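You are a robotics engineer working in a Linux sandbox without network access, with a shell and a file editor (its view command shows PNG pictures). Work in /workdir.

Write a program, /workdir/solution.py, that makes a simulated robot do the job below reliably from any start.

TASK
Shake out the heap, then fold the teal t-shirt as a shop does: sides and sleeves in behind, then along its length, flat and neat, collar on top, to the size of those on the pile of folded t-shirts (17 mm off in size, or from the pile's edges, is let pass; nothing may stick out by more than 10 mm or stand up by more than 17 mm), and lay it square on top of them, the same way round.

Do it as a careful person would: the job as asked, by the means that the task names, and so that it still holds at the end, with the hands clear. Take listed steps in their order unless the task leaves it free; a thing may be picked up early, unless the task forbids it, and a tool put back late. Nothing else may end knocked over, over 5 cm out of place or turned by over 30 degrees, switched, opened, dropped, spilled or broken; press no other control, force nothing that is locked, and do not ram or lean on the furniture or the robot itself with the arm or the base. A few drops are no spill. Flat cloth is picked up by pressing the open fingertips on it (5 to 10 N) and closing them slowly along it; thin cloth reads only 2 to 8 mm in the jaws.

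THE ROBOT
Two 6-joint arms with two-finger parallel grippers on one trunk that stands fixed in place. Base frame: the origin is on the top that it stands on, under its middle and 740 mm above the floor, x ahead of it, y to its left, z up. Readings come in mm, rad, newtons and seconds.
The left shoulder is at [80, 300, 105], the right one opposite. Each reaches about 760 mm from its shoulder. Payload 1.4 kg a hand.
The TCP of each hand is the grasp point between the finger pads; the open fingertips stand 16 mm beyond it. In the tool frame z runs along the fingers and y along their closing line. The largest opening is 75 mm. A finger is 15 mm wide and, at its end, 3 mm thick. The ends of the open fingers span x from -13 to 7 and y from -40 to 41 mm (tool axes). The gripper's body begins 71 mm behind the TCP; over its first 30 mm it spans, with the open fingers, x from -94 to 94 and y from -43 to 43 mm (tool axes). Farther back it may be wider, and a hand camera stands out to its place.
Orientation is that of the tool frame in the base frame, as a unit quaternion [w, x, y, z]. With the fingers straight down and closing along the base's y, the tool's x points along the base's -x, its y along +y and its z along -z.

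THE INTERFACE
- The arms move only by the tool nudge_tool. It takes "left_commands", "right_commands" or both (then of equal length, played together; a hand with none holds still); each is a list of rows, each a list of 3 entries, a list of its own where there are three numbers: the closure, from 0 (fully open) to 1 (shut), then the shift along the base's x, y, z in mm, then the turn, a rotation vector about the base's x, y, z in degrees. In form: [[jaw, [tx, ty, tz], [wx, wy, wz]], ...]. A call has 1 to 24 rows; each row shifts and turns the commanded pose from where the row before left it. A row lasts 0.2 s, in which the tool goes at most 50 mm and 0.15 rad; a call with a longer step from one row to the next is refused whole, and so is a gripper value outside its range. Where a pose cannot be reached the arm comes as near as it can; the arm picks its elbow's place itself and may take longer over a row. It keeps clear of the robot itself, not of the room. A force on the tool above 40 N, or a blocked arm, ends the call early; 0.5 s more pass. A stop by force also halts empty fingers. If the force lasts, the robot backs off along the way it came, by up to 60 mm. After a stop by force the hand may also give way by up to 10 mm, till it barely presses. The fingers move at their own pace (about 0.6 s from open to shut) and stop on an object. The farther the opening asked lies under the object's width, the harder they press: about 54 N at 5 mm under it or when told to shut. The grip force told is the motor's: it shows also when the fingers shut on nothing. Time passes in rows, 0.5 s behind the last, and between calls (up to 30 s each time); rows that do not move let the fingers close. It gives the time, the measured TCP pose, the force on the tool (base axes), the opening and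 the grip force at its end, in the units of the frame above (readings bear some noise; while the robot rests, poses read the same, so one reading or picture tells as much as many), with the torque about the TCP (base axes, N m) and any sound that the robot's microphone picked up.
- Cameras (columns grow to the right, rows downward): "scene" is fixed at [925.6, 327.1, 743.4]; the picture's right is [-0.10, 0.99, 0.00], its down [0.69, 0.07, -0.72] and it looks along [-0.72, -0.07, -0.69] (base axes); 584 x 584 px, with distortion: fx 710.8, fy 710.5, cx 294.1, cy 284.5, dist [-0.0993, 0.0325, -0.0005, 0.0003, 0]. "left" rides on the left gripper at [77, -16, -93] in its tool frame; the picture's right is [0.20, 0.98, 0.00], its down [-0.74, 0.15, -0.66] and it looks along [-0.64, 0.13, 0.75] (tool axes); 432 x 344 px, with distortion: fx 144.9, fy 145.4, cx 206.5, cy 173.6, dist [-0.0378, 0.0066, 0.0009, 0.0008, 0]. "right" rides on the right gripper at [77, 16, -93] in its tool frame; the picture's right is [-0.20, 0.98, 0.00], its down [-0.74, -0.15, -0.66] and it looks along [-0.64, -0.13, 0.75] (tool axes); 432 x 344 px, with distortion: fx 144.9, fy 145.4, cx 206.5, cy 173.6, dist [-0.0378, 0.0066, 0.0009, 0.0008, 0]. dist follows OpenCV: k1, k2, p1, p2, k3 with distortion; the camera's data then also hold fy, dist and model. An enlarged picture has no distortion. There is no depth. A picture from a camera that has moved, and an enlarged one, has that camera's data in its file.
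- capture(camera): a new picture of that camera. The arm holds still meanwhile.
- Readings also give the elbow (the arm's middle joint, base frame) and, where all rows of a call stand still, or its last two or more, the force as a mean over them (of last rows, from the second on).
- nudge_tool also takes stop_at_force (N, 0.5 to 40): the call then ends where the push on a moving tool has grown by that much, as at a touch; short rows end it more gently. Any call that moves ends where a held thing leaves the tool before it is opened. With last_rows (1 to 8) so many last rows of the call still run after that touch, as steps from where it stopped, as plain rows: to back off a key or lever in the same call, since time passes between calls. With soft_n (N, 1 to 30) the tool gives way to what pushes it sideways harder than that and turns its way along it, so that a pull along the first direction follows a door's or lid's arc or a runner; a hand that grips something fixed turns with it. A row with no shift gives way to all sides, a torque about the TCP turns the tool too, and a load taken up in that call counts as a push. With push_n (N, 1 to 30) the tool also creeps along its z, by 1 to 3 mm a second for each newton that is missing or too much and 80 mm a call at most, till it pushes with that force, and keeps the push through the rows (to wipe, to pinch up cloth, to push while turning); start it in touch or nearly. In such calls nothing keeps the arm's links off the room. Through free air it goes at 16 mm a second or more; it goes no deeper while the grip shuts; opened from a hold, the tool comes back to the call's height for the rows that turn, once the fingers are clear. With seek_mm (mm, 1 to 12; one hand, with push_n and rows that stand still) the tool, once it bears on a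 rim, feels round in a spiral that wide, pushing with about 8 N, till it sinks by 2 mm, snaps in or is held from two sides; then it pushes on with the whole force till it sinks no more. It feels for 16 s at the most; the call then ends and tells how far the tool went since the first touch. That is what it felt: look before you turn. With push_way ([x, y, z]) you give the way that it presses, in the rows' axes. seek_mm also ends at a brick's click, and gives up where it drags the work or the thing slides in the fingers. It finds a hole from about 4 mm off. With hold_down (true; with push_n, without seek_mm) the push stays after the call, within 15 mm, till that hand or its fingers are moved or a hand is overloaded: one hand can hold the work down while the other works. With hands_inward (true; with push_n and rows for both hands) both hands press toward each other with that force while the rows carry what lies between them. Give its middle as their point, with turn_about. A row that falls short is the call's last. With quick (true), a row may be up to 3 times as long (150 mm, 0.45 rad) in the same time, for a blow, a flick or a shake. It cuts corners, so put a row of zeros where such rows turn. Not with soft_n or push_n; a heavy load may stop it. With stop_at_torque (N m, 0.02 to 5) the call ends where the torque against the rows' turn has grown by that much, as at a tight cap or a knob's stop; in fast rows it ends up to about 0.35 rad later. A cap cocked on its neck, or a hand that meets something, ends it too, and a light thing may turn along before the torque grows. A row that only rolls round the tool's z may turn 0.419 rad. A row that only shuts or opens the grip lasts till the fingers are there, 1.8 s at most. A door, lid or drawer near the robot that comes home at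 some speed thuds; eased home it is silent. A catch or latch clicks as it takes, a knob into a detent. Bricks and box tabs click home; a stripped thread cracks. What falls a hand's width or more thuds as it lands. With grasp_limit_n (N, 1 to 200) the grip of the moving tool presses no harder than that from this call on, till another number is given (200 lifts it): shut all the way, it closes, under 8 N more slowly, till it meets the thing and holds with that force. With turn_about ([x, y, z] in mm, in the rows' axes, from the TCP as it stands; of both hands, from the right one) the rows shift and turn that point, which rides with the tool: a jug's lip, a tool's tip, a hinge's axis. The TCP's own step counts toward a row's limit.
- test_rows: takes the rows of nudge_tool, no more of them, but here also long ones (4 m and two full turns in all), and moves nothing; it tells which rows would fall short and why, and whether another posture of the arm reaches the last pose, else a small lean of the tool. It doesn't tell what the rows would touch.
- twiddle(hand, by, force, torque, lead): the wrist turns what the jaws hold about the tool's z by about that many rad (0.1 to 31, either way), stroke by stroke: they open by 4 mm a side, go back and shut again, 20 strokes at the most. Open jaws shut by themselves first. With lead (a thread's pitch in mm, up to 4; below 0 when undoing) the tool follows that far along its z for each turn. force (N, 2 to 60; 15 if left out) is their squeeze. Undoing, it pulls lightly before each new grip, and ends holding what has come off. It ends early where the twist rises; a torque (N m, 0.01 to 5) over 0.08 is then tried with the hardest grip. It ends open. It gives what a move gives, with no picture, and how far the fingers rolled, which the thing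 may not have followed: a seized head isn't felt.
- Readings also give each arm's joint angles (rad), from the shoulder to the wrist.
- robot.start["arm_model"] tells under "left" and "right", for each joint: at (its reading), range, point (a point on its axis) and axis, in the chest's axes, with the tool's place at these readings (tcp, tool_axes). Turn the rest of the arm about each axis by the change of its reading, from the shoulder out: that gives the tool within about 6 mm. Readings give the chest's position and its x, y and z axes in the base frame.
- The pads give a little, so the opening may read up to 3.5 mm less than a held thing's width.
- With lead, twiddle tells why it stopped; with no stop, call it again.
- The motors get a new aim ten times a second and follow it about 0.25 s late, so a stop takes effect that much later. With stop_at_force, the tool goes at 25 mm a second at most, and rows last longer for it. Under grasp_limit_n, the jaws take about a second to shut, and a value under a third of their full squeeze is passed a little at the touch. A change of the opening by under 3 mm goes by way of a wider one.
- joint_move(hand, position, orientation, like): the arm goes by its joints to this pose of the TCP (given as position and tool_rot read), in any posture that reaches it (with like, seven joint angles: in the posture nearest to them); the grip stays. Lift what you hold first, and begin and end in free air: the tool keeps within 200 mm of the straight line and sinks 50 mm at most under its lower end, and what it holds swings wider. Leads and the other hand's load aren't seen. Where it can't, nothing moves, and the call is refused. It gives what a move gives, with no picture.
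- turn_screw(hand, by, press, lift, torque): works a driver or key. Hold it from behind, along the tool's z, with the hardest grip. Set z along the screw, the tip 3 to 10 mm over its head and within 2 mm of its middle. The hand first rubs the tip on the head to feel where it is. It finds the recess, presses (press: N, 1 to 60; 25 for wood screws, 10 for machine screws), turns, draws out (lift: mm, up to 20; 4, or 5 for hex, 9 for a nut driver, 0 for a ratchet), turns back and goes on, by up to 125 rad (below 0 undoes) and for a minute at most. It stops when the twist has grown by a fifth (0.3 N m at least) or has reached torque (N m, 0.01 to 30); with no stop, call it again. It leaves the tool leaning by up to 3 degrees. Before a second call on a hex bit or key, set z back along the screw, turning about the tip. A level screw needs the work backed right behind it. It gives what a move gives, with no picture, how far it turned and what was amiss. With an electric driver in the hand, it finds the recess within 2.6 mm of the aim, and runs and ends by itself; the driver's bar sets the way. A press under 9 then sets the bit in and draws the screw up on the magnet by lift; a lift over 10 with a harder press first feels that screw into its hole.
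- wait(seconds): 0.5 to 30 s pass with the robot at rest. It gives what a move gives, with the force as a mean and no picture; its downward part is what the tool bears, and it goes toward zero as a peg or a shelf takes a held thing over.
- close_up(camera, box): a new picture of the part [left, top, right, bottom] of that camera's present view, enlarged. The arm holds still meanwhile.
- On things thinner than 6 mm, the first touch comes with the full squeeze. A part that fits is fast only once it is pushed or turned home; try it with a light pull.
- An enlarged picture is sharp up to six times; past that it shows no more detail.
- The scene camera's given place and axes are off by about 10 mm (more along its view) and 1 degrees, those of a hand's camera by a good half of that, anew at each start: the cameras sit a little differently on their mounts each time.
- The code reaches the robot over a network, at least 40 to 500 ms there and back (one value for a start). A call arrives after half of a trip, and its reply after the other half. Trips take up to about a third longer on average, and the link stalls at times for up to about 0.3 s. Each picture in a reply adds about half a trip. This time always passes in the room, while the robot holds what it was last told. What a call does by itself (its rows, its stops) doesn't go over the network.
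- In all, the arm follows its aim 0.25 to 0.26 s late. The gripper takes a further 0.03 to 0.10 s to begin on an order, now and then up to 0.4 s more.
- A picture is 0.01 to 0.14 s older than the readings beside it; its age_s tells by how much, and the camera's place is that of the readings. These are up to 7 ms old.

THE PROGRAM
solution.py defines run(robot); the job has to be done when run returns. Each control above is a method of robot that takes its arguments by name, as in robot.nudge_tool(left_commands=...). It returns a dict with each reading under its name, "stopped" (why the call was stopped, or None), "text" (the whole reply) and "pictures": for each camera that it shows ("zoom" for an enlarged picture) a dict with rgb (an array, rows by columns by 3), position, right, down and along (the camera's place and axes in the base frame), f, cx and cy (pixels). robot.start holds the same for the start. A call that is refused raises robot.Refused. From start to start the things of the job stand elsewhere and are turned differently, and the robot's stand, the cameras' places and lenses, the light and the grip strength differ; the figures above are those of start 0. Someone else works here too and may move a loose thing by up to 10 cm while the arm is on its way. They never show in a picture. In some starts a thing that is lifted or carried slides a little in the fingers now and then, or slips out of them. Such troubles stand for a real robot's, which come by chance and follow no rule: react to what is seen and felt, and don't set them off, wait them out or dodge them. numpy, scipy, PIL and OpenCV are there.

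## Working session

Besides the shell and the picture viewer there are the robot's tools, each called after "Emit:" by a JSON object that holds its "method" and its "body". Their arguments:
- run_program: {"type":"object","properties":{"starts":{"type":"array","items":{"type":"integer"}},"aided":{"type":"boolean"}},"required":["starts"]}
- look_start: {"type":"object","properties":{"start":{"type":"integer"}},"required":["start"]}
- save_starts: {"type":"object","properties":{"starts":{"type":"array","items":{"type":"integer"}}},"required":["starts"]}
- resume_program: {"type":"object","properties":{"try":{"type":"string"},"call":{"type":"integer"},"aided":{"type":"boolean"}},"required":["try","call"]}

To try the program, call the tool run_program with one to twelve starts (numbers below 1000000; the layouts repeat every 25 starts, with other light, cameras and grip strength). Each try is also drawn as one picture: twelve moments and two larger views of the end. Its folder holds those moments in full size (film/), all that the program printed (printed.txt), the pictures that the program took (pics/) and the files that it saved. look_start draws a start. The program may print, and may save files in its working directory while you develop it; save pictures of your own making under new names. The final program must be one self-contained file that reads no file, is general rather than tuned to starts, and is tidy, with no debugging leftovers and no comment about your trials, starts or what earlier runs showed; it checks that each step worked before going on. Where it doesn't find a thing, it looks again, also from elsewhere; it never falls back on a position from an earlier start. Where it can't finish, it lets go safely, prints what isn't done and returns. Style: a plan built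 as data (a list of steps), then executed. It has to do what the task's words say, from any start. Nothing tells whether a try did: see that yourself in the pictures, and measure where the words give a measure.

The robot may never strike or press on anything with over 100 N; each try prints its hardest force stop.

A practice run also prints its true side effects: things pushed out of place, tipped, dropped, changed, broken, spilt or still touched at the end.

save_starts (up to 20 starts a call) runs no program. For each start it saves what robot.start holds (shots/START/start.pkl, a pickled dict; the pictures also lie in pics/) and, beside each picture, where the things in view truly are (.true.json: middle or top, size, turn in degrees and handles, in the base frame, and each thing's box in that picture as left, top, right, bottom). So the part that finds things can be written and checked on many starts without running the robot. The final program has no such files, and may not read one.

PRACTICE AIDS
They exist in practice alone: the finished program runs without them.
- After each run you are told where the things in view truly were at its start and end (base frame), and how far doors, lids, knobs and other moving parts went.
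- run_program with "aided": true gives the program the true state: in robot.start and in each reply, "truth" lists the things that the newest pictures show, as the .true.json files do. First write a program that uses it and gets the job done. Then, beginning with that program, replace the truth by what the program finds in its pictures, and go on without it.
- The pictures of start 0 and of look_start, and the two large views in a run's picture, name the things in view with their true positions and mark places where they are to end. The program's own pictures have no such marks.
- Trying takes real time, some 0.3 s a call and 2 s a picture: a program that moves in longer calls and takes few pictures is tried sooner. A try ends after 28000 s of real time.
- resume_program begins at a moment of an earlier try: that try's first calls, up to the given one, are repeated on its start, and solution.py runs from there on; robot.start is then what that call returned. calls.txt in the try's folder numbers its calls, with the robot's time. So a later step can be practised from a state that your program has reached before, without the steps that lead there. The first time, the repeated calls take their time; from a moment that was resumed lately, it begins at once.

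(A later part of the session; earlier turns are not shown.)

```bash
cd /workdir/dev; cat src/g_job.py
```

```text
# ------------------------------------------------------------------ the job

LET_PASS = {'off in size': 17, "off the pile's edges": 17, 'sticks out': 10, 'stands up': 17}
Laid = collections.namedtuple('Laid', 'how frame')      # how the last step left the shirt, and in which frame
FOLDED = ('side in', 'strip', 'piled')
TOWARD_ROBOT = dict.fromkeys(range(140, 221, 5), 0.0)     # directions in which to lay cloth, and their costs


class Job(Bench):
    """The steps by which the shirt gets from the heap onto the pile."""

    def __init__(self, robot):
        super().__init__(robot)
        self.side = 1                   # 1 where the pile lies to the right of the free table, else -1
        self.laid = Laid('heaped', None)

    def survey(self):
        views = self.eyes.calibrate()
        self.top = free_top(self.eyes, views)
        pile_at = shirt_at = ELSEWHERE[-1]
        with contextlib.suppress(Trouble):
            self.pile = Pile(self.eyes, views)
            pile_at = self.pile.frame.origin
        with contextlib.suppress(Trouble):
            shirt_at = Cloth(self.eyes, views, 4).middle
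        self.side = 1 if self.find_pile(pile_at).frame.origin[1] < 0 else -1
        keep('survey', top=self.top, pile=dict(self.pile.__dict__, frame=(self.pile.frame.origin, self.pile.frame.angle)), errors=self.eyes.errors, wood=self.eyes.wood)  #dev
        trace(_time.ctime(), 'pile', _f(self.pile.frame.origin), round(self.pile.frame.angle), round(self.pile.length), round(self.pile.width), self.pile.height)  #dev
        self.find_cloth(shirt_at)

    def crease(self, side):
        """How far the crease on that side lies from the shirt's axis, at the collar and at the hem.

        It narrows toward the collar, since the shoulders spread again when the sleeves hang in the last fold."""
        return self.pile.width / 2 - np.array([15.5 if side == self.side else 8.5, 9.5])

    def strip_angles(self):
        """Directions for the shirt with its sides folded in, and their costs.

        At a slant both hands fit over its middle; but the wrists can't turn it from there to point at the robot."""
        pile = self.pile.frame
        best = pile.angle - 10 * self.side if pile.ahead[0] < -0.92 else bearing([math.copysign(1, pile.ahead[0]), self.side])
        return {best + turn: 1.0 * turn ** 2 for turn in range(-30, 31, 3)}

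    # what the steps need to see

    def face_down(self):
        return flat_shirt(self.cloth, 18) if self.cloth.print is None else None

    def upright(self):
        """A frame at the collar, if the shirt lies face up along the line in which it was last laid."""
        chest, frame = self.cloth.chest, self.laid.frame
        if not (chest and frame and abs(chest.ahead @ frame.ahead) > 0.85):
            return None
        axis = Frame(chest.origin, chest.angle + wrap(frame.angle - chest.angle, 180) / 2)
        return Frame(axis(extent(self.cloth, axis)[1]), axis.angle)

    def loose_end(self):
        """The end to hang the cloth from: what hung lowest, one that brings the front to the top, or a pointed one."""
        cloth, shirt, (how, frame) = self.cloth, self.face_down(), self.laid
        if shirt:
            return cloth.farthest(shirt, [-1, self.side])
        if how in ('loosened', 'strung', 'unfolded', 'spread'):
            return cloth.farthest(frame, [-1, 0])
        if how != 'heaped' and cloth.chest:
            return cloth.farthest(cloth.chest, [1, -0.7 * self.side])
        return min(cloth.ends(), key=cloth.bluntness)

    def shoulders(self):
        """Grips beside the collar, where the shirt is folded but not well enough to go on."""
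        shirt = self.upright() if self.laid.how in (*FOLDED, 'flat') else None
        if not shirt:
            return None
        yaw = shirt.angle + 90
        points = self.shared_out([self.lying_at(self.cloth.hold_near(shirt(-30, left), yaw, 2)) for left in (60, -60)])
        return self.workable({hand: (point, yaw) for hand, point in zip(HANDS, points)})

    def far_corners(self):
        """Two corners to spread the cloth by: its sleeves, its ends, or what hung lowest and the end farther from that."""
        cloth, shirt, (how, frame) = self.cloth, self.upright(), self.laid
        if how == 'flat' and shirt:
            corners = [cloth.farthest(shirt, [0.3, side]) for side in (1, -1)]
        elif how != 'strung' and (how != 'spread' or cloth.area < OPENED):
            return None
        elif how == 'strung' or (cloth.chest and cloth.chest.ahead @ frame.ahead > 0.8):
            corners = cloth.ends()
        else:
            lowest = cloth.farthest(frame, [-1, 0])
            corners = lowest, max((cloth.farthest(frame, [0, side]) for side in (1, -1)), key=lambda end: distance(end, lowest))
        corners = self.shared_out(corners)
        front_away = not cloth.chest or level(corners[1] - corners[0]) @ cloth.chest.left > 0
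        return corners if front_away and distance(*corners) > 355 and in_reach(zip(HANDS, corners), 40) else None

    def gathered_hem(self):
        """Grips at both corners of the hem, where the shirt lies at full length but its hem is narrower than it should be."""
        shirt = self.upright() if self.laid.how in ('unfolded', 'spread') else None
        if not shirt:
            return None
        corners = self.shared_out([self.cloth.farthest(shirt, [-1, 0.7 * side]) for side in (1, -1)])
        if shirt.local(corners)[:, 0].max() > 40 - SHORTEST or not 140 < distance(*corners) < 2 * HALF_WIDTH - 25:
            return None
        yaw = bearing(corners[0] - corners[1])
        return self.workable({hand: (self.lying_at(self.cloth.hold_near(corner, yaw, 5)), yaw) for hand, corner in zip(HANDS, corners)})

    def hem(self):
        """Grips at both corners of the hem."""
        found = self.cloth.area > OPENED and not self.face_down() and hem_of(self.cloth, 6)
        if not found:
            return None
        hem, half = found
        inside = 55 if self.laid.how == 'flat' and half < HALF_WIDTH - 12 else 28       # clear of a corner that is turned over
        points = self.shared_out([hem(14, side * (half - inside), 2) for side in (1, -1)])
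        return {hand: (point, hem.angle) for hand, point in zip(HANDS, points)} if in_reach(zip(HANDS, points)) else None

    def along_crease(self, shirt, side):
        """Grips at both ends of the crease on that side of the shirt."""
        (collar_hand, hem_hand), (collar, hem) = HANDS[::self.side], self.crease(side)
        spots = shirt.place(np.linspace((0, side * collar), (-450, side * hem), 226))
        footing = self.cloth.footing(spots, shirt.angle)
        if (footing > 12).sum() < 150:
            return None
        points = {collar_hand: spots[footing > 5][0], hem_hand: spots[footing > 12][-1]}
        return {hand: (level(point, 2), shirt.angle) for hand, point in points.items()} if in_reach(points.items()) else None

    def first_crease(self):
        shirt = flat_shirt(self.cloth)
        return self.along_crease(shirt, self.side) if shirt and face_up(self.cloth, shirt) else None

    def folded_side(self, sides):
        """The shirt's frame, if it lies face up with these sides folded in along their creases."""
        edges = np.concatenate([np.linspace(*np.c_[[0, -450], side * (self.crease(side) + 4)], 16)[2:13] for side in sides])
        shirt, misfit = self.cloth.fitted(self.laid.frame, np.r_[edges, COLLAR_MARKS])
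        trace('  sides?', _f(shirt.origin[:2]), round(shirt.angle), _f(misfit), _f(extent(self.cloth, shirt)), self.cloth.print is not None and _f(shirt.local(self.cloth.print)))  #dev
        neat = np.percentile(np.abs(misfit), 90) < 18 and np.ptp(extent(self.cloth, shirt)) > SHORTEST - 10
        return shirt if neat and face_up(self.cloth, shirt) else None

    def second_crease(self):
        shirt = self.folded_side([self.side]) if self.laid.how in ('side in', 'strip') else None
        return shirt and self.along_crease(shirt, -self.side)

    def strip(self):
        return self.folded_side([1, -1]) if self.laid.how == 'strip' else None

    def pile_shows(self):
        """Whether the pile shows beside the shirt, outside the place where it was."""
        warm = warmth(self.eyes, self.cloth.views, self.pile.height)
        astray = agreed(warm > 0.35, np.isfinite(warm)) & grown(self.cloth.mask, 50) & ~grown(self.pile.mask, 10)
        return grown(astray & (self.cloth.depth < -10), -5).any()

    def flaws(self):
        """By how many mm the shirt on the pile misses each demand; None if it doesn't lie on it the same way round."""
        cloth, pile = self.cloth, self.pile
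        ahead, left = pile.frame.local(cloth.outline).T
        half = np.array([pile.length, pile.width]) / 2 + RIM
        beyond = np.array([[-ahead.min(), -left.min()], [ahead.max(), left.max()]]) - half
        flanks, middle = np.abs(ahead + 15) < half[0] - 35, np.abs(left) < half[1] - 30
        edges = [(-left, flanks), (left, flanks), (-ahead, middle)]
        if np.abs(beyond).max() > 50 or not cloth.chest or cloth.chest.ahead @ pile.frame.ahead < 0.95 or self.pile_shows():
            trace('RESULT none', _f(beyond.ravel()), cloth.chest and cloth.chest.ahead @ pile.frame.ahead, self.pile_shows()); final_look(self)  #dev
            return None
        bulges = [out.max() - np.percentile(out[along & (out > 0)], 60) for out, along in edges]
        ledges = [cloth.ledge(pile.frame, side) for side in (-1, 1)]
        trace('RESULT back,right,front,left', _f(beyond.ravel()), 'size', _f(beyond.sum(0)), 'bulges', _f(bulges), 'ledges', _f(ledges), 'hump', cloth.hump(pile.frame), 'pile', round(pile.length), round(pile.width), pile.height); mark(outline_of(pile.mask), (255, 128, 0), True); final_look(self)  #dev
        return dict(zip(LET_PASS, (np.abs(beyond.sum(0)).max(), np.abs(beyond).max(), max(bulges + ledges), cloth.hump(pile.frame))))

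    def neat_on_pile(self, strictness):
        """Whether the shirt lies on the pile with no flaw over that share of what is let pass."""
        flaws = self.flaws()
        if flaws is None:
            print('  the shirt does not lie square on the pile')
            return False
        print('  ' + ', '.join(f'{name} by {size:.0f} mm' for name, size in flaws.items()))
        return all(round(size) <= round(strictness * LET_PASS[name]) for name, size in flaws.items())

    # the steps

    def string_out(self, end):
        """Hang the cloth from one end and lay it out in a line: its lowest corner becomes the other end."""
        hand = min(HANDS, key=lambda each: straining(each, end) + 600 * (MIRROR[each] == self.side))
        yaw = bearing(level(end) - BASE[hand])
        point = self.lying_at(self.cloth.hold_near(end, yaw))
        far_hand = other(hand)
        angles = {angle: 0.0 for angle in range(0, 360, 10) if MIRROR[hand] * heading(angle)[1] < -0.3}
        frame = self.place_for(angles, mirrored([(20, 40), (-150, 90), (-450, 90)]),
                               [(hand, 0, 0, FARTHEST), (hand, -430, 0, FARTHEST), (far_hand, -430, 0, 560)])
        above = (level(self.cloth.middle) + frame(-400)) / 2
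        reach = level(above - BASE[hand])
        above += reach * (np.clip(np.linalg.norm(reach), 300, 480) / np.linalg.norm(reach) - 1)
        lift, lay = [point + 50 * UP, above + 590 * UP], [frame(-430, 0, 490), frame(-30, 0, 50), frame(0, 0, 15)]
        self.pinch({hand: (point, yaw)}, {hand: lift}, jaw=HALF_OPEN if self.laid.how == 'heaped' else NARROW)
        for way in (lift, lay):
            turn = bearing(way[-1] - BASE[hand]) - bearing(self.arms.tip(hand) - BASE[hand])
            self.carry({hand: way}, step=36, turn=turn)
        fingers = chain(hand, self.arms.joints[hand])[1][:, 2]
        self.arms.release([hand], {hand: -40 * fingers})
        self.find_cloth(frame(-230))
        return Laid('loosened' if self.laid.how in FOLDED else 'strung', frame)

    def hang_and_lay(self, grips, span, path, angles, outline, later, shake=False, **manner):
        """Let the cloth hang taut between both hands, and lay it down along a path of (ahead, up) in a frame.

        That frame is chosen among the angles, for the outline and for the points that the hands must reach later."""
        way = 1 if heading(next(iter(angles)))[0] > 0 else -1
        ends = [(hand, ahead, -way * MIRROR[hand] * span / 2, farthest) for hand in HANDS
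                for ahead, farthest in ((0, 620), (path[0][0], 670))]
        frame = self.place_for(angles, outline, ends + later)
        lay = np.array([[*frame(ahead, 0, up), 90 + wrap(frame.angle + 90 * way - 90), span] for ahead, up in path])
        first, last = pose_of({hand: grip[0] for hand, grip in grips.items()}), lay[0] + [0, 0, 35, 0, 0]
        lift = [first + [0, 0, 45, 0, 0]]
        for share in (0.15, 0.4, 0.7, 1):
            pose = first + (last - first) * share
            pose[:2] += (self.cloth.middle - (first[:2] + last[:2]) / 2) * 2 * share * (1 - share)
            pose[2] = last[2] * min(1, 0.25 + 1.7 * share)
            lift.append(pose)
        self.pinch(grips, abreast([*lift, *lay]), **manner)
        self.carry(abreast(lift), step=30)
        glance(self)  #dev
        taut = distance(*(fingertips(hand, self.arms.measured(hand)) for hand in HANDS))
        last[4] = lay[:, 4] = min(span, taut + 14)
        if shake:
            self.arms.shake(self.planner.route(self.arms.joints, abreast([last + [0, 0, 70, 0, -10]]), 200)[0][-1], 2)
        self.carry(abreast(lay), step=24)
        self.arms.release(HANDS)
        self.find_cloth(frame(path[0][0] / 2))
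        return frame

    def shared_out(self, corners):
        """Two corners, for the left hand and the right one."""
        def cost(pair):
            crossing = max(0, abs(wrap(bearing(pair[0] - pair[1]) - 90)) - 90)
            return sum(straining(hand, corner, 630) for hand, corner in zip(HANDS, pair)) + 5 * crossing ** 2

        return min(itertools.permutations(corners), key=cost)

    def spread(self, corners):
        """Shake the cloth by two corners and lay it out toward the robot."""
        yaw = bearing(corners[0] - corners[1])
        points = [self.lying_at(self.cloth.hold_near(corner, yaw)) for corner in corners]
        span = max(distance(*corners) + 10, SLEEVE_SPAN) - sum(map(distance, points, corners))
        lower_corners = [(hand, -290, MIRROR[hand] * 130, FARTHEST) for hand in HANDS]
        frame = self.hang_and_lay({hand: (point, yaw) for hand, point in zip(HANDS, points)}, span,
                                  [(-310, 325), (-35, 45), (0, 10)], TOWARD_ROBOT,
                                  mirrored([(10, span / 2), (-100, 160), (-310, 160)]), lower_corners, shake=True)
        return Laid('spread', frame)

    def unfold(self, grips):
        """Hang the shirt from its shoulders, so that its folds fall open, and lay it out face up."""
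        span, length = distance(grips['left'][0], grips['right'][0]) + 6, LENGTH - 30
        angles = TOWARD_ROBOT if self.cloth.chest.ahead[0] < 0 else self.strip_angles()
        hem_corners = [(hand, 20 - length, 0, 540) for hand in HANDS]
        frame = self.hang_and_lay(grips, span, [(-length, length + 15), (-35, 45), (0, 12)], angles,
                                  mirrored([(30, 70), (-60, 150), (-length, 130)]), hem_corners, jaw=NARROW)
        return Laid('unfolded', frame)

    def lay_from_hem(self, grips, span, **manner):
        """Hang the shirt from the corners of its hem and lay it out with the collar toward the robot."""
        collar_hand, hem_hand = HANDS[::self.side]
        crease_ends = [(collar_hand, 35 - LENGTH, -90 * self.side, FARTHEST), (hem_hand, -5, -90 * self.side, 605)]
        outline = mirrored([(20, 150), (-190, 155), (-290, 190), (-LENGTH, 70)])
        frame = self.hang_and_lay(grips, span, [(-LENGTH, LENGTH + 15), (-35, 45), (0, 10)],
                                  dict.fromkeys(range(-30, 31, 3), 0.0), outline, crease_ends, **manner)
        return Laid('flat', frame)

    def pull_hem_open(self, grips):
        return self.lay_from_hem(grips, min(distance(grips['left'][0], grips['right'][0]) + 140, 2 * HALF_WIDTH - 25))

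    def lay_flat(self, grips):
        return self.lay_from_hem(grips, distance(grips['left'][0], grips['right'][0]) - 20, inward=14)

    def fold_first_side(self, grips):
        """Hang the shirt from the line of one crease and lay it down onto the side that hangs beyond it."""
        side, half = self.side, self.pile.width / 2
        span = distance(grips['left'][0], grips['right'][0]) + 14
        angles = {angle + 90 * side: cost for angle, cost in self.strip_angles().items()}
        next_crease = [(hand, 31 - 2 * half, MIRROR[hand] * span / 2, FARTHEST) for hand in HANDS]
        outline = np.array([(25, 205), (-210, 205), (-220, 0), (-280, -110), (-210, -190), (25, -215)]) * [1, side]
        frame = self.hang_and_lay(grips, span, [(-265, 320), (-250, 255), (-35, 45), (0, 8)], angles, outline, next_crease)
        return Laid('side in', Frame(frame(28 - half, -side * (span / 2 + 30)), frame.angle - 90 * side))

    def fold_second_side(self, grips):
        """Lift the other crease over the shirt and lay it back, so that the side slides in behind."""
        collar_hand, hem_hand = HANDS[::self.side]
        lift, lay = {}, {}
        collar, hem = self.pile.width - np.array([32, 28])
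        for hand, stretch, rise, peak in ((collar_hand, 7, collar, collar + 36), (hem_hand, -7, hem, hem)):    # the sleeve must hang free
            way = [Frame(*grips[hand])(stretch, self.side * inward, up)
                   for inward, up in ((20, 35), (80, 115), (rise - 12, peak), (rise, rise), (25, 32), (0, 8))]
            lift[hand], lay[hand] = way[:3], way[3:]
        self.pinch(grips, {hand: lift[hand] + lay[hand] for hand in HANDS})
        self.carry(lift, step=20)
        glance(self)  #dev
        self.carry(lay, step=15)
        self.arms.release(HANDS)
        self.find_cloth(self.laid.frame(-215), 6)
        return Laid('strip', self.laid.frame)

    def fold_onto_pile(self, shirt):
        """Lift the strip by its middle, so that it hangs doubled, and lay it on the pile with the collar's half on top."""
        pile = self.find_pile(self.pile.frame.origin)
        way = 1 if shirt.ahead[0] < 0 else -1
        top = pile.height + 20
        fold = Frame(shirt(-pile.length - 6), shirt.angle - 2)      # the crease comes out slightly turned from the hands' line
        bed = Frame(pile.frame(-pile.length / 2), pile.frame.angle + 1.2)
        grips = {hand: (fold(0, way * MIRROR[hand] * 40, 3), fold.angle + 90) for hand in HANDS}
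        first = pose_of({hand: grips[hand][0] for hand in HANDS}) + [0, 0, 0, 0, 4]
        line = first[3] + wrap(bed.angle - fold.angle)
        lay = [[*bed(ahead, 0, top + up), line, first[4]] for ahead, up in ((246, 222), (236, 200), (77, 50), (33, 18))]
        lift = [first + [0, 0, 60, 0, 0], *np.linspace(first + [0, 0, top + 222, 0, 0], lay[0], 3)]
        leans = [0, 25 * way, 40 * way]
        self.pinch(grips, abreast(lift + lay[1:]), [0] * 4 + leans, jaw=WIDE_OPEN, force=9, rows=12, least=4.5)
        self.carry(abreast(lift[:2]), step=20)
        scene_zoom(self.arms.robot, [shirt(i - 215, j, z) for i in (-150, 150) for j in (-170, 170) for z in (0, 300)])  #dev
        self.carry(abreast(lift[2:]), step=20)
        glance(self)  #dev
        self.carry(abreast(lay[1:]), step=13, leans=leans)
        trace('   ', describe(self.arms.joints)); glance(self)  #dev
        self.arms.release(HANDS, dict.fromkeys(HANDS, -45 * pile.frame.ahead + 8 * UP))
        return self.see_on_pile()

    def see_on_pile(self):
        self.find_cloth(self.pile.frame.origin, self.pile.height + 28)
        return Laid('piled', self.pile.frame)

    def recover(self):
        """After a trouble: let go, and look at the shirt anew."""
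        for _ in range(6):
            try:
                self.let_go()
                self.find_cloth(self.cloth.middle)
                if distance(self.cloth.middle, self.pile.frame.origin) < 70:
                    self.laid = self.see_on_pile()
                elif self.laid.how == 'piled':
                    self.laid = Laid('heaped', None)
                return
            except MISHAPS as trouble:
                print('  still in trouble:', trouble)
                trace('TROUBLE again', trouble)  #dev
        raise Trouble('the hands and the shirt could not be put in order')
```

```bash
cd /workdir/dev; cat src/f_bench.py; cat mock.py; cat /tmp/e8.py; cat x_var.py
```

```text
# ------------------------------------------------------------------ handling cloth

NEAREST, FARTHEST = 200, 590            # from its base, where a hand works well on the table
ELSEWHERE = ((400, 350), (400, -350), (400, 0))     # where to look for what is not where it was expected


def other(hand):
    return HANDS[hand == 'left']


def resting(hand):
    return lookout(hand, -0.6 * MIRROR[hand])


def straining(hand, points, farthest=FARTHEST):
    """A cost for working at these points: small within easy reach, large beyond it."""
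    toward = np.asarray(points)[..., :2] - BASE[hand][:2]
    reach = np.linalg.norm(toward, axis=-1)
    return (np.maximum(0, reach - farthest) ** 2 + 0.002 * (reach - 400) ** 2
            + 0.5 * np.maximum(0, NEAREST - reach) ** 2 + 0.5 * np.maximum(0, 70 - toward[..., 0]) ** 2)


def in_reach(points, slack=0):
    """Whether each (hand, point) lies where that hand can pinch, or no more than `slack` beyond."""
    return all(np.linalg.norm(point[:2] - BASE[hand][:2]) < 655 + slack for hand, point in points)


def abreast(poses):
    """Ways for both hands through poses (x, y, z, bearing from the right hand to the left one, span)."""
    poses = np.array(poses, float)
    across = np.array([heading(angle) * span / 2 for angle, span in poses[:, 3:]])
    return {'left': poses[:, :3] + across, 'right': poses[:, :3] - across}


def pose_of(points):
    across = points['left'] - points['right']
    return np.array([*(points['left'] + points['right']) / 2, 90 + wrap(bearing(across) - 90), np.linalg.norm(across[:2])])


class Bench:
    """The table as last seen, and the ways in which the hands pick cloth up from it and lay it down."""

    def __init__(self, robot):
        self.arms = Arms(robot)
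        self.planner, self.eyes = self.arms.planner, Eyes(self.arms)
        self.top = self.pile = self.cloth = None

    def overlook(self, place):
        """Views from high up on both sides of a place."""
        yaws = {hand: math.radians(bearing(level(place) - BASE[hand])) - 0.5 * MIRROR[hand] for hand in HANDS}
        self.arms.travel({hand: lookout(hand, np.clip(yaws[hand], -0.65, 0.65)) for hand in HANDS}, SHUT)
        if any(self.arms.holds(hand) for hand in HANDS):
            raise Trouble('cloth hangs on a finger')
        return [self.eyes.look(hand) for hand in HANDS]

    def enlarged(self, views, mask, height):
        outline = outline_of(grown(mask, 35))
        return [self.eyes.look_closely(view, np.c_[outline, np.full(len(outline), height)]) for view in views]

    def looks(self, place):
        """Ever more views: first of the place, then of the rest of the table."""
        views = []
        for spot in (place, *ELSEWHERE):
            views = views + self.overlook(spot)
            yield views

    def find_cloth(self, place, height=4):
        """Look at the shirt, first where it should be, and from other places until all of it is seen."""
        for views in self.looks(place):
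            try:
                cloth = Cloth(self.eyes, views, height)
            except Trouble:
                continue
            if cloth.whole:
                close = self.enlarged(views if len(views) == 2 else self.overlook(cloth.middle), cloth.mask, height)
                closer = Cloth(self.eyes, close, height)
                self.cloth = closer if closer.whole else cloth
                record(self, close, height)  #dev
                return
        for hand in HANDS:
            if all(self.eyes.teal_at_fingertips(view) for view in views if view.hand == hand):
                self.shake_off(hand)
                raise Trouble('the shirt was caught on a finger')
        self.cloth = Cloth(self.eyes, views, height)
        record(self, views, height)  #dev

    def find_pile(self, place):
        """Look at the pile, first where it should be, then from other places."""
        for views in self.looks(place):
            try:
                rough = Pile(self.eyes, views, self.pile and self.pile.height)
            except Trouble:
                continue
            if len(views) > 2 or distance(rough.frame.origin, place) > 40:
                views = self.overlook(rough.frame.origin)
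            views = self.enlarged(views, rough.mask, rough.height)
            self.pile = self.planner.pile = Pile(self.eyes, views)
            keep('pile', views=[view.__dict__ for view in views], wood=self.eyes.wood, height=rough.height)  #dev
            return self.pile
        raise Trouble('the pile is not in sight')

    def lying_at(self, point):
        """The height at which cloth is pinched at this point of the table or of the pile."""
        return level(point, self.pile.height + 14 if self.pile.distance(level(point)) < -5 else 2)

    def place_for(self, angles, outline, points):
        """The frame in which the outline lies on the free table and each (hand, ahead, left, farthest) is in reach.

        The angles that it may have come with costs of their own."""
        room = signed_depth(self.top & ~grown(self.pile.mask, 20))
        origins = MAP[::5, ::5][room[::5, ::5] > 0]
        edge = np.concatenate([np.linspace(a, b, 4, endpoint=False) for a, b in zip(outline, np.roll(outline, -1, 0))])
        best = []
        for angle, cost in angles.items():
            turn = Frame((0, 0), angle)
            cost += 0.3 * (np.maximum(0, 10 - sample(room, origins[:, None] + turn.place(edge))) ** 2).sum(1)
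            for hand, ahead, left, farthest in points:
                spots = origins + turn(ahead, left)[:2]
                cost += straining(hand, spots, farthest)
                cost += 0.1 * np.maximum(0, 60 - self.pile.distance(np.c_[spots, np.zeros(len(spots))])) ** 2
            best.append((Frame(origins[cost.argmin()], angle), cost.min()))
        frame, cost = min(best, key=lambda option: option[1])
        trace('  place', _f(frame.origin[:2]), round(frame.angle), 'cost', round(cost)); mark(frame.place(outline), (255, 255, 0), True)  #dev
        return frame

    def workable(self, grips):
        """The grips, if both hands reach them and have room to pinch there; else None."""
        ways = {hand: [point + 60 * UP] for hand, (point, _) in grips.items()}
        reached = in_reach((hand, point) for hand, (point, _) in grips.items())
        trace('  workable?', reached, reached and round(self.planner.best_stance(self.arms.joints, grips, ways)[1]))  #dev
        return grips if reached and self.planner.best_stance(self.arms.joints, grips, ways)[1] < 700 else None

    def pinch(self, grips, ways, leans=None, jaw=HALF_OPEN, force=6, rows=5, least=EMPTY, inward=0):
        """Pinch up the cloth at the grips ({hand: (point, ridge yaw)}), in a stance that suits the ways to come.

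        The hands come `inward` mm nearer to their middle while they shut."""
        arms, hands = self.arms, list(grips)
        idle = {hand: resting(hand) for hand in HANDS if hand not in grips}
        posture, cost = self.planner.best_stance(dict(arms.joints, **idle), grips, ways, leans)
        trace('  stance', round(cost), describe(posture, hands)); mark([grip[0] for grip in grips.values()])  #dev
        points = {hand: grips[hand][0] for hand in hands}
        middle = np.mean(list(points.values()), 0)
        outward = {hand: (point - middle) / (np.linalg.norm(point - middle) + 1) for hand, point in points.items()}
        high, *above = (self.planner.shifted(posture, {hand: points[hand] + apart * outward[hand] + up * UP for hand in hands})
                        for apart, up in ((25, 130), (5, 75), (0, 45), (0, 32)))
        arms.travel(high, jaw)
        self.check_unmoved(points)
        arms.play([{hand: stage[hand] for hand in hands} for stage in above])
        for extra in (0, 4):
            arms.press({hand: points[hand] for hand in hands}, force + extra)
            arms.shut({hand: -inward * outward[hand] for hand in hands}, force + extra, rows)
            hands = [hand for hand in hands if arms.opening(hand) < least]
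            if not hands:
                return
            arms.play([{hand: above[-1][hand] for hand in hands}] * 2, min(jaw, HALF_OPEN))
        raise Trouble('the fingers caught too little cloth')

    def check_unmoved(self, points):
        red = self.eyes.colours([self.eyes.look(hand) for hand in points], max(point[2] for point in points.values()))[0]
        near = np.min([np.linalg.norm(MAP - point[:2], axis=-1) for point in points.values()], 0) < 110
        expected = red[:, near & (self.cloth.depth > 12)]
        if (np.abs(expected) < 0.05).sum() > 0.15 * np.isfinite(expected).sum() + 30:
            raise Trouble('the shirt has moved')

    def carry(self, ways, **manner):
        """Move what the hands hold, and see that they still hold it."""
        self.arms.carry(ways, **manner)
        if not all(self.arms.holds(hand) for hand in ways):
            raise Trouble('the cloth slipped out')

    def open_spot(self, hands):
        """A place in the open middle of the table, which these hands reach."""
        room = signed_depth(self.top & ~self.pile.mask)
        spots = MAP[room > min(190, room.max() - 10)]
        return level(spots[sum(straining(hand, spots) for hand in hands).argmin()])

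    def hover(self, hand, point):
        """Take one hand to a point in the air, with the other one out of its way."""
        self.arms.travel({other(hand): resting(other(hand))})
        stance = self.planner.stance(self.arms.joints, {hand: (point, bearing(point - BASE[hand]), 0)})[0]
        self.arms.travel({hand: stance[hand]})

    def shake_off(self, hand):
        """Free a finger from cloth that has caught on it: shake the open hand, then stroke the table with it."""
        spot = self.open_spot([hand])
        self.hover(hand, spot + 360 * UP)
        self.arms.grip([hand], WIDE_OPEN)
        self.arms.shake({hand: self.arms.joints[hand] + [-0.19 * MIRROR[hand], 0, 0.22, 0, 0, 0]}, 4)
        self.arms.carry({hand: [spot + [0, sideways, up] for sideways, up in ((0, 25), (45, 15), (-45, 15), (0, 200))]}, 35)

    def let_go(self):
        """Lower whatever hangs from the hands onto the free table, open them and raise them."""
        arms = self.arms
        arms.anchor()
        for hand in HANDS:
            if arms.tip(hand)[2] < 110:
                arms.release([hand], jaw=min(HALF_OPEN, arms.jaw[hand]))
        holding = [hand for hand in HANDS if arms.holds(hand)]
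        if not holding:
            return
        spot = self.open_spot(holding)
        if len(holding) == 2:
            *_, height, _, span = pose_of({hand: arms.tip(hand) for hand in HANDS})
            arms.carry(abreast([[*spot[:2], up, 90, span] for up in (height, 50)]), 30)
        else:
            self.hover(holding[0], spot + 250 * UP)
            arms.carry({holding[0]: [spot + 50 * UP]}, 30)
        arms.release(holding, jaw=WIDE_OPEN)
        arms.carry({hand: [arms.tip(hand) + 100 * UP] for hand in holding}, 45)
# kinematic stand-in that draws a flat picture of the table; only to catch slips in the code
import sys,os,glob,runpy,pickle,time; sys.path.insert(0,'/workdir/dev')
import numpy as np, cv2, math
from scipy.spatial.transform import Rotation as Rot
import built as B
from built import *
from scipy.optimize import least_squares
def jn(hand,a):
    sign=MIRROR[hand]; return np.array([sign*a[0],a[1],a[3],a[4],sign*(a[5]-math.pi/2),sign*a[6]])
class Mock:
    class Refused(Exception): pass
    def __init__(s,cloths,pile=((278,-161),134),square=False):
        s.table=((MAP[...,0]<780)&(MAP[...,1]>-410)&(MAP[...,1]<410)&(np.linalg.norm(MAP-[690,-290],axis=-1)>70)&(np.linalg.norm(MAP-[700,-140],axis=-1)>70)) if square else (MAP.sum(-1)<990)&(MAP[...,0]-MAP[...,1]<650)&(np.linalg.norm(MAP-[60,300],axis=-1)>90)&(np.linalg.norm(MAP-[150,580],axis=-1)>130)
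        s.st=pickle.load(open('/workdir/shots/8/start.pkl','rb')); s.q={h:jn(h,s.st[h+'_joint angles']) for h in HANDS}; s.jaw=dict.fromkeys(HANDS,0.); s.t=0; s.cloths=cloths; s.n=0; s.shown=-1; s.held=False
        s.p={h:chain(h,s.q[h])[:2] for h in HANDS}; s.mount={h:View(h,s.st['pictures'][h],s.q[h],75) for h in HANDS}; s.pile=Frame(*pile); s.start=s.out(); s.start['pictures']=s.st['pictures']; s.worst=99
    def out(s):
        r=dict(text='',stopped=None,time_s=round(s.t,1))
        for h in HANDS:
            q,g=s.q[h],MIRROR[h]; r[h+'_joint angles']=[g*q[0],q[1],0,q[2],q[3],g*q[4]+math.pi/2,g*q[5]]; r[h+'_opening']=round(max(75*(1-s.jaw[h]),6.5 if s.held else 0),1); r[h+'_force']=[0,0,0]
        return r
    def solve(s,h):
        p,R=s.p[h]
        def f(q): t,A,_=chain(h,q); return np.r_[t-p,200*Rot.from_matrix(A@R.T).as_rotvec()]
        s.q[h]=least_squares(f,s.q[h],method='lm').x
    def nudge_tool(s,left_commands=None,right_commands=None,quick=False,**k):
        for i in range(len(left_commands or right_commands)):
            for h,c in(('left',left_commands),('right',right_commands)):
                if not c: continue
                j,d,w=c[i]; assert len(c)<=24 and 0<=j<=1 and np.linalg.norm(d)<=50*(3 if quick else 1) and np.radians(np.linalg.norm(w))<=.15*(3 if quick else 1),(j,d,w)
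                s.p[h]=(s.p[h][0]+d,Rot.from_rotvec(w,degrees=True).as_matrix()@s.p[h][1]); s.solve(h)
                if j==1 and s.jaw[h]<1 and s.p[h][0][2]<45: s.held=True
                if j<1 and s.jaw[h]==1 and s.held: s.held=False; s.n=min(s.n+1,len(s.cloths)-1)
                s.jaw[h]=j
            g=gaps(*[chain(h,s.q[h])[2] for h in HANDS]).min(); s.worst=min(s.worst,g)
            if g<18: B.trace('   GAP',round(g),'row',i)
        s.t+=.7+.2*len(left_commands or right_commands); return s.out()
    def joint_move(s,hand,position,orientation,like=None): s.q[hand]=jn(hand,like); s.p[hand]=chain(hand,s.q[hand])[:2]; return s.out()
    def wait(s,seconds): return s.out()
    def draw(s,h):
        d=dict(s.st['pictures'][h]); m=s.mount[h]; t,R,_=chain(h,s.q[h]); P=t+R@m.mount; A=R@m.aim; d.update(position=P,right=A[:,0],down=A[:,1],along=A[:,2])
        v,u=np.mgrid[:344,:432]; r=m.rays(np.c_[u.ravel(),v.ravel()])@A.T; r[:,2]=np.minimum(r[:,2],-1e-3); im=np.zeros((344,432,3),np.uint8)+np.uint8([150,150,150])
        def lay(mask,z,col):
            c=to_cells(P+r*((z-P[2])/r[:,2])[:,None]).reshape(344,432,2).astype(np.float32); im[cv2.remap(mask.astype(np.uint8),c,None,0)>0]=col
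        lay(s.table,0,(150,110,84))
        lay(filled(s.pile.place([(-108,87),(92,87),(108,49),(100,0),(108,-49),(92,-87),(-108,-87)])),32,(230,130,70))
        if s.shown!=s.n: s.now=s.cloths[s.n](); s.shown=s.n
        o,sun,z=s.now; lay(filled(o),z,(70,130,135))
        if sun is not None: lay(filled(np.array([sun[0]*.45+sun[1]*.55,sun[1],sun[2],sun[3]*.45+sun[2]*.55])),z,(230,215,150)); lay(filled(np.array([sun[0],sun[0]*.55+sun[1]*.45,sun[3]*.55+sun[2]*.45,sun[3]])),z,(190,190,190))
        d['rgb']=im; return d
    def capture(s,camera): return dict(pictures={camera:s.draw(camera) if camera!='scene' else s.st['pictures']['scene']})
    def close_up(s,camera,box): return dict(pictures={'zoom':s.draw(camera) if camera!='scene' else None})
def go(cloths,**k):
    D=f'/tmp/mock{sys.argv[1]}_start8'; os.makedirs(D,exist_ok=True); os.chdir(D); os.system('rm -f *'); open('log.txt','w')
    B.MOST_STEPS=10; B.LAST_ROUND=1; B.calibrated=lambda views:{h:np.zeros(12) for h in HANDS}; m=Mock(cloths,**k); t=time.time(); B.run(m); print('mock ok',round(time.time()-t),'s, robot',round(m.t),'s, least gap',round(m.worst))

half=[(-430,0),(-430,155),(-195,152),(-215,200),(-110,235),(-38,124),(-25,98),(-11,70),(0,53),(-10,0)]; T=np.array(half+[(a,-b) for a,b in half[-2:0:-1]],float)
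PR=np.array([(-205,50),(-105,50),(-105,-50),(-205,-50)],float)
def whole(pile,heap=(490,146),square=False):
    L={}; pf=B.Bench.place_for
    def spy(self,*a): L['f']=pf(self,*a); L['job']=self; return L['f']
    B.Bench.place_for=spy; side=1 if pile[0][1]<0 else -1
    def st(F,poly,pr=None,z=4): return F.place(np.array(poly,float)),None if pr is None else F.place(pr),z
    def q(): f=L['f']; return st(Frame(f(25-430),f.angle+180),T,PR)
    def one():
        f=L['f']; h=T.copy(); h[:,1]=np.minimum(T[:,1]*side,92)*side; L['F']=Frame(f(25-90,-side*215),f.angle-90*side); return st(L['F'],h,PR)
    def two(): h=T.copy(); h[:,1]=np.clip(T[:,1],-92,92); return st(L['F'],h,PR)
    def piled(): h=T.copy(); h[:,1]=np.clip(T[:,1],-90,90); h[:,0]=np.maximum(h[:,0],-220); f=Frame(*pile); return st(Frame(f(110),f.angle),h,PR,55)
    def back(): h=T.copy(); h[:,1]=np.clip(T[:,1],-88,88); f=L['f']; return st(Frame(f(46),f.angle),h,PR)
    cl=[lambda:st(Frame(heap,0),[(-90,0),(0,110),(90,0),(0,-120)]),lambda:st(L['f'],[(15,20),(-350,80),(-480,0),(-350,-60),(15,-20)]),
        lambda:st(L['f'],[(15,240),(-60,235),(-90,155),(-330,155),(-330,-155),(-90,-155),(-60,-235),(15,-240)]),q,one,two,piled,back,piled,lambda:st(L['f'],[(15,20),(-350,80),(-480,0),(-350,-60),(15,-20)])]
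    go(cl,pile=pile,square=square); B.Bench.place_for=pf
if __name__=='__main__':
    P={'a':((278,-161),134),'b':((208,-90),138),'c':((244,-122),107),'d':((257,-171),152),'e':((250,-111),168),'s':((244,195),7)}[sys.argv[1]]
    B.V.update(eval(sys.argv[2]) if len(sys.argv)>2 else {}); whole(P,(163,-131) if sys.argv[1]=='s' else (490,146),sys.argv[1]=='s')
import sys,glob,re,pickle; sys.path.insert(0,'/workdir/dev')
from vw import *
import built as B
notes=[]; B.trace=lambda *a:notes.append(a) if 'workable' in a[0] else None; B.mark=B.final_look=lambda *a,**k:None
HOW={'string':'strung','shake':'spread','lay it':'flat','fold the first':'side in','fold the second':'strip','fold it along':'piled','take it':'unfolded'}
def states(run,s):
    D=f'/workdir/data/{run}/{s}'; how='heaped'; place=None; pile=None
    for l in open(D+'/log.txt'):
        if l.startswith('OP '): how=next(v for k,v in HOW.items() if l[3:].startswith(k))
        m=re.match(r'  place (\S+),(\S+) (\S+)',l)
        if m: place=Frame((float(m[1]),float(m[2])),float(m[3])); ph=how
        m=re.match(r'SEEN k(\d+)',l)
        if m and place: yield m[1],how,place,D
def job_at(k,how,place,D):
    d,W=views_of(f'{D}/k{k}_cloth.pkl'); e=Eyes.__new__(Eyes); e.wood=d['wood']
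    sv=pickle.load(open(glob.glob(D+'/k*_survey.pkl')[0],'rb')); P=Pile.__new__(Pile); P.__dict__.update(sv['pile']); P.frame=Frame(*P.frame)
    j=Job.__new__(Job); j.pile,j.eyes,j.top=P,e,sv['top']; j.cloth=Cloth(e,W,d['height']); j.side=1 if P.frame.origin[1]<0 else -1
    j.planner=Planner(); j.planner.pile=P; j.arms=type('A',(),dict(joints={h:resting(h) for h in HANDS}))
    j.laid=Laid(how,P.frame if how=='piled' else Frame(place.origin,place.angle-90*j.side) if how in('side in','strip') else place); return j,d
if __name__=='__main__':
    ims=[];lab=[]
    for rs in sys.argv[3:]:
        for k,how,place,D in states(*rs.split('/')):
            if how not in sys.argv[2].split(','): continue
            j,d=job_at(k,how,place,D); notes.clear()
            if how=='spread' and j.hem(): continue
            g=j.shoulders() if how in FOLDED else j.gathered_hem()
            print(rs,k,how,'chest',j.cloth.chest and round(wrap(j.cloth.chest.angle-j.laid.frame.angle)),'upright',bool(j.upright()),notes,g and [(B._f(p),round(y)) for p,y in g.values()],flush=True)
            im=cv2.imread(f'{D}/top{k}.png')
            for p,y in (g or {}).values():
                for a in(-1,1):
                    q=to_cells(Frame(p,y).place([(-7,a*17),(7,a*17)])).round().astype(int); cv2.line(im,(q[0][1]-170,q[0][0]-70),(q[1][1]-170,q[1][0]-70),(255,255,255),2)
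            ims.append(im[30:330,20:400]); lab.append(f'{rs}:{k} {how}')
    cv2.imwrite(sys.argv[1],mont(ims,5,None,lab))
def out_of_time(taken,index): return False
_neat=Job.neat_on_pile
def _forced(self,strictness):
    trace('ACCEPT',_neat(self,strictness)); return False
Job.neat_on_pile=_forced
```

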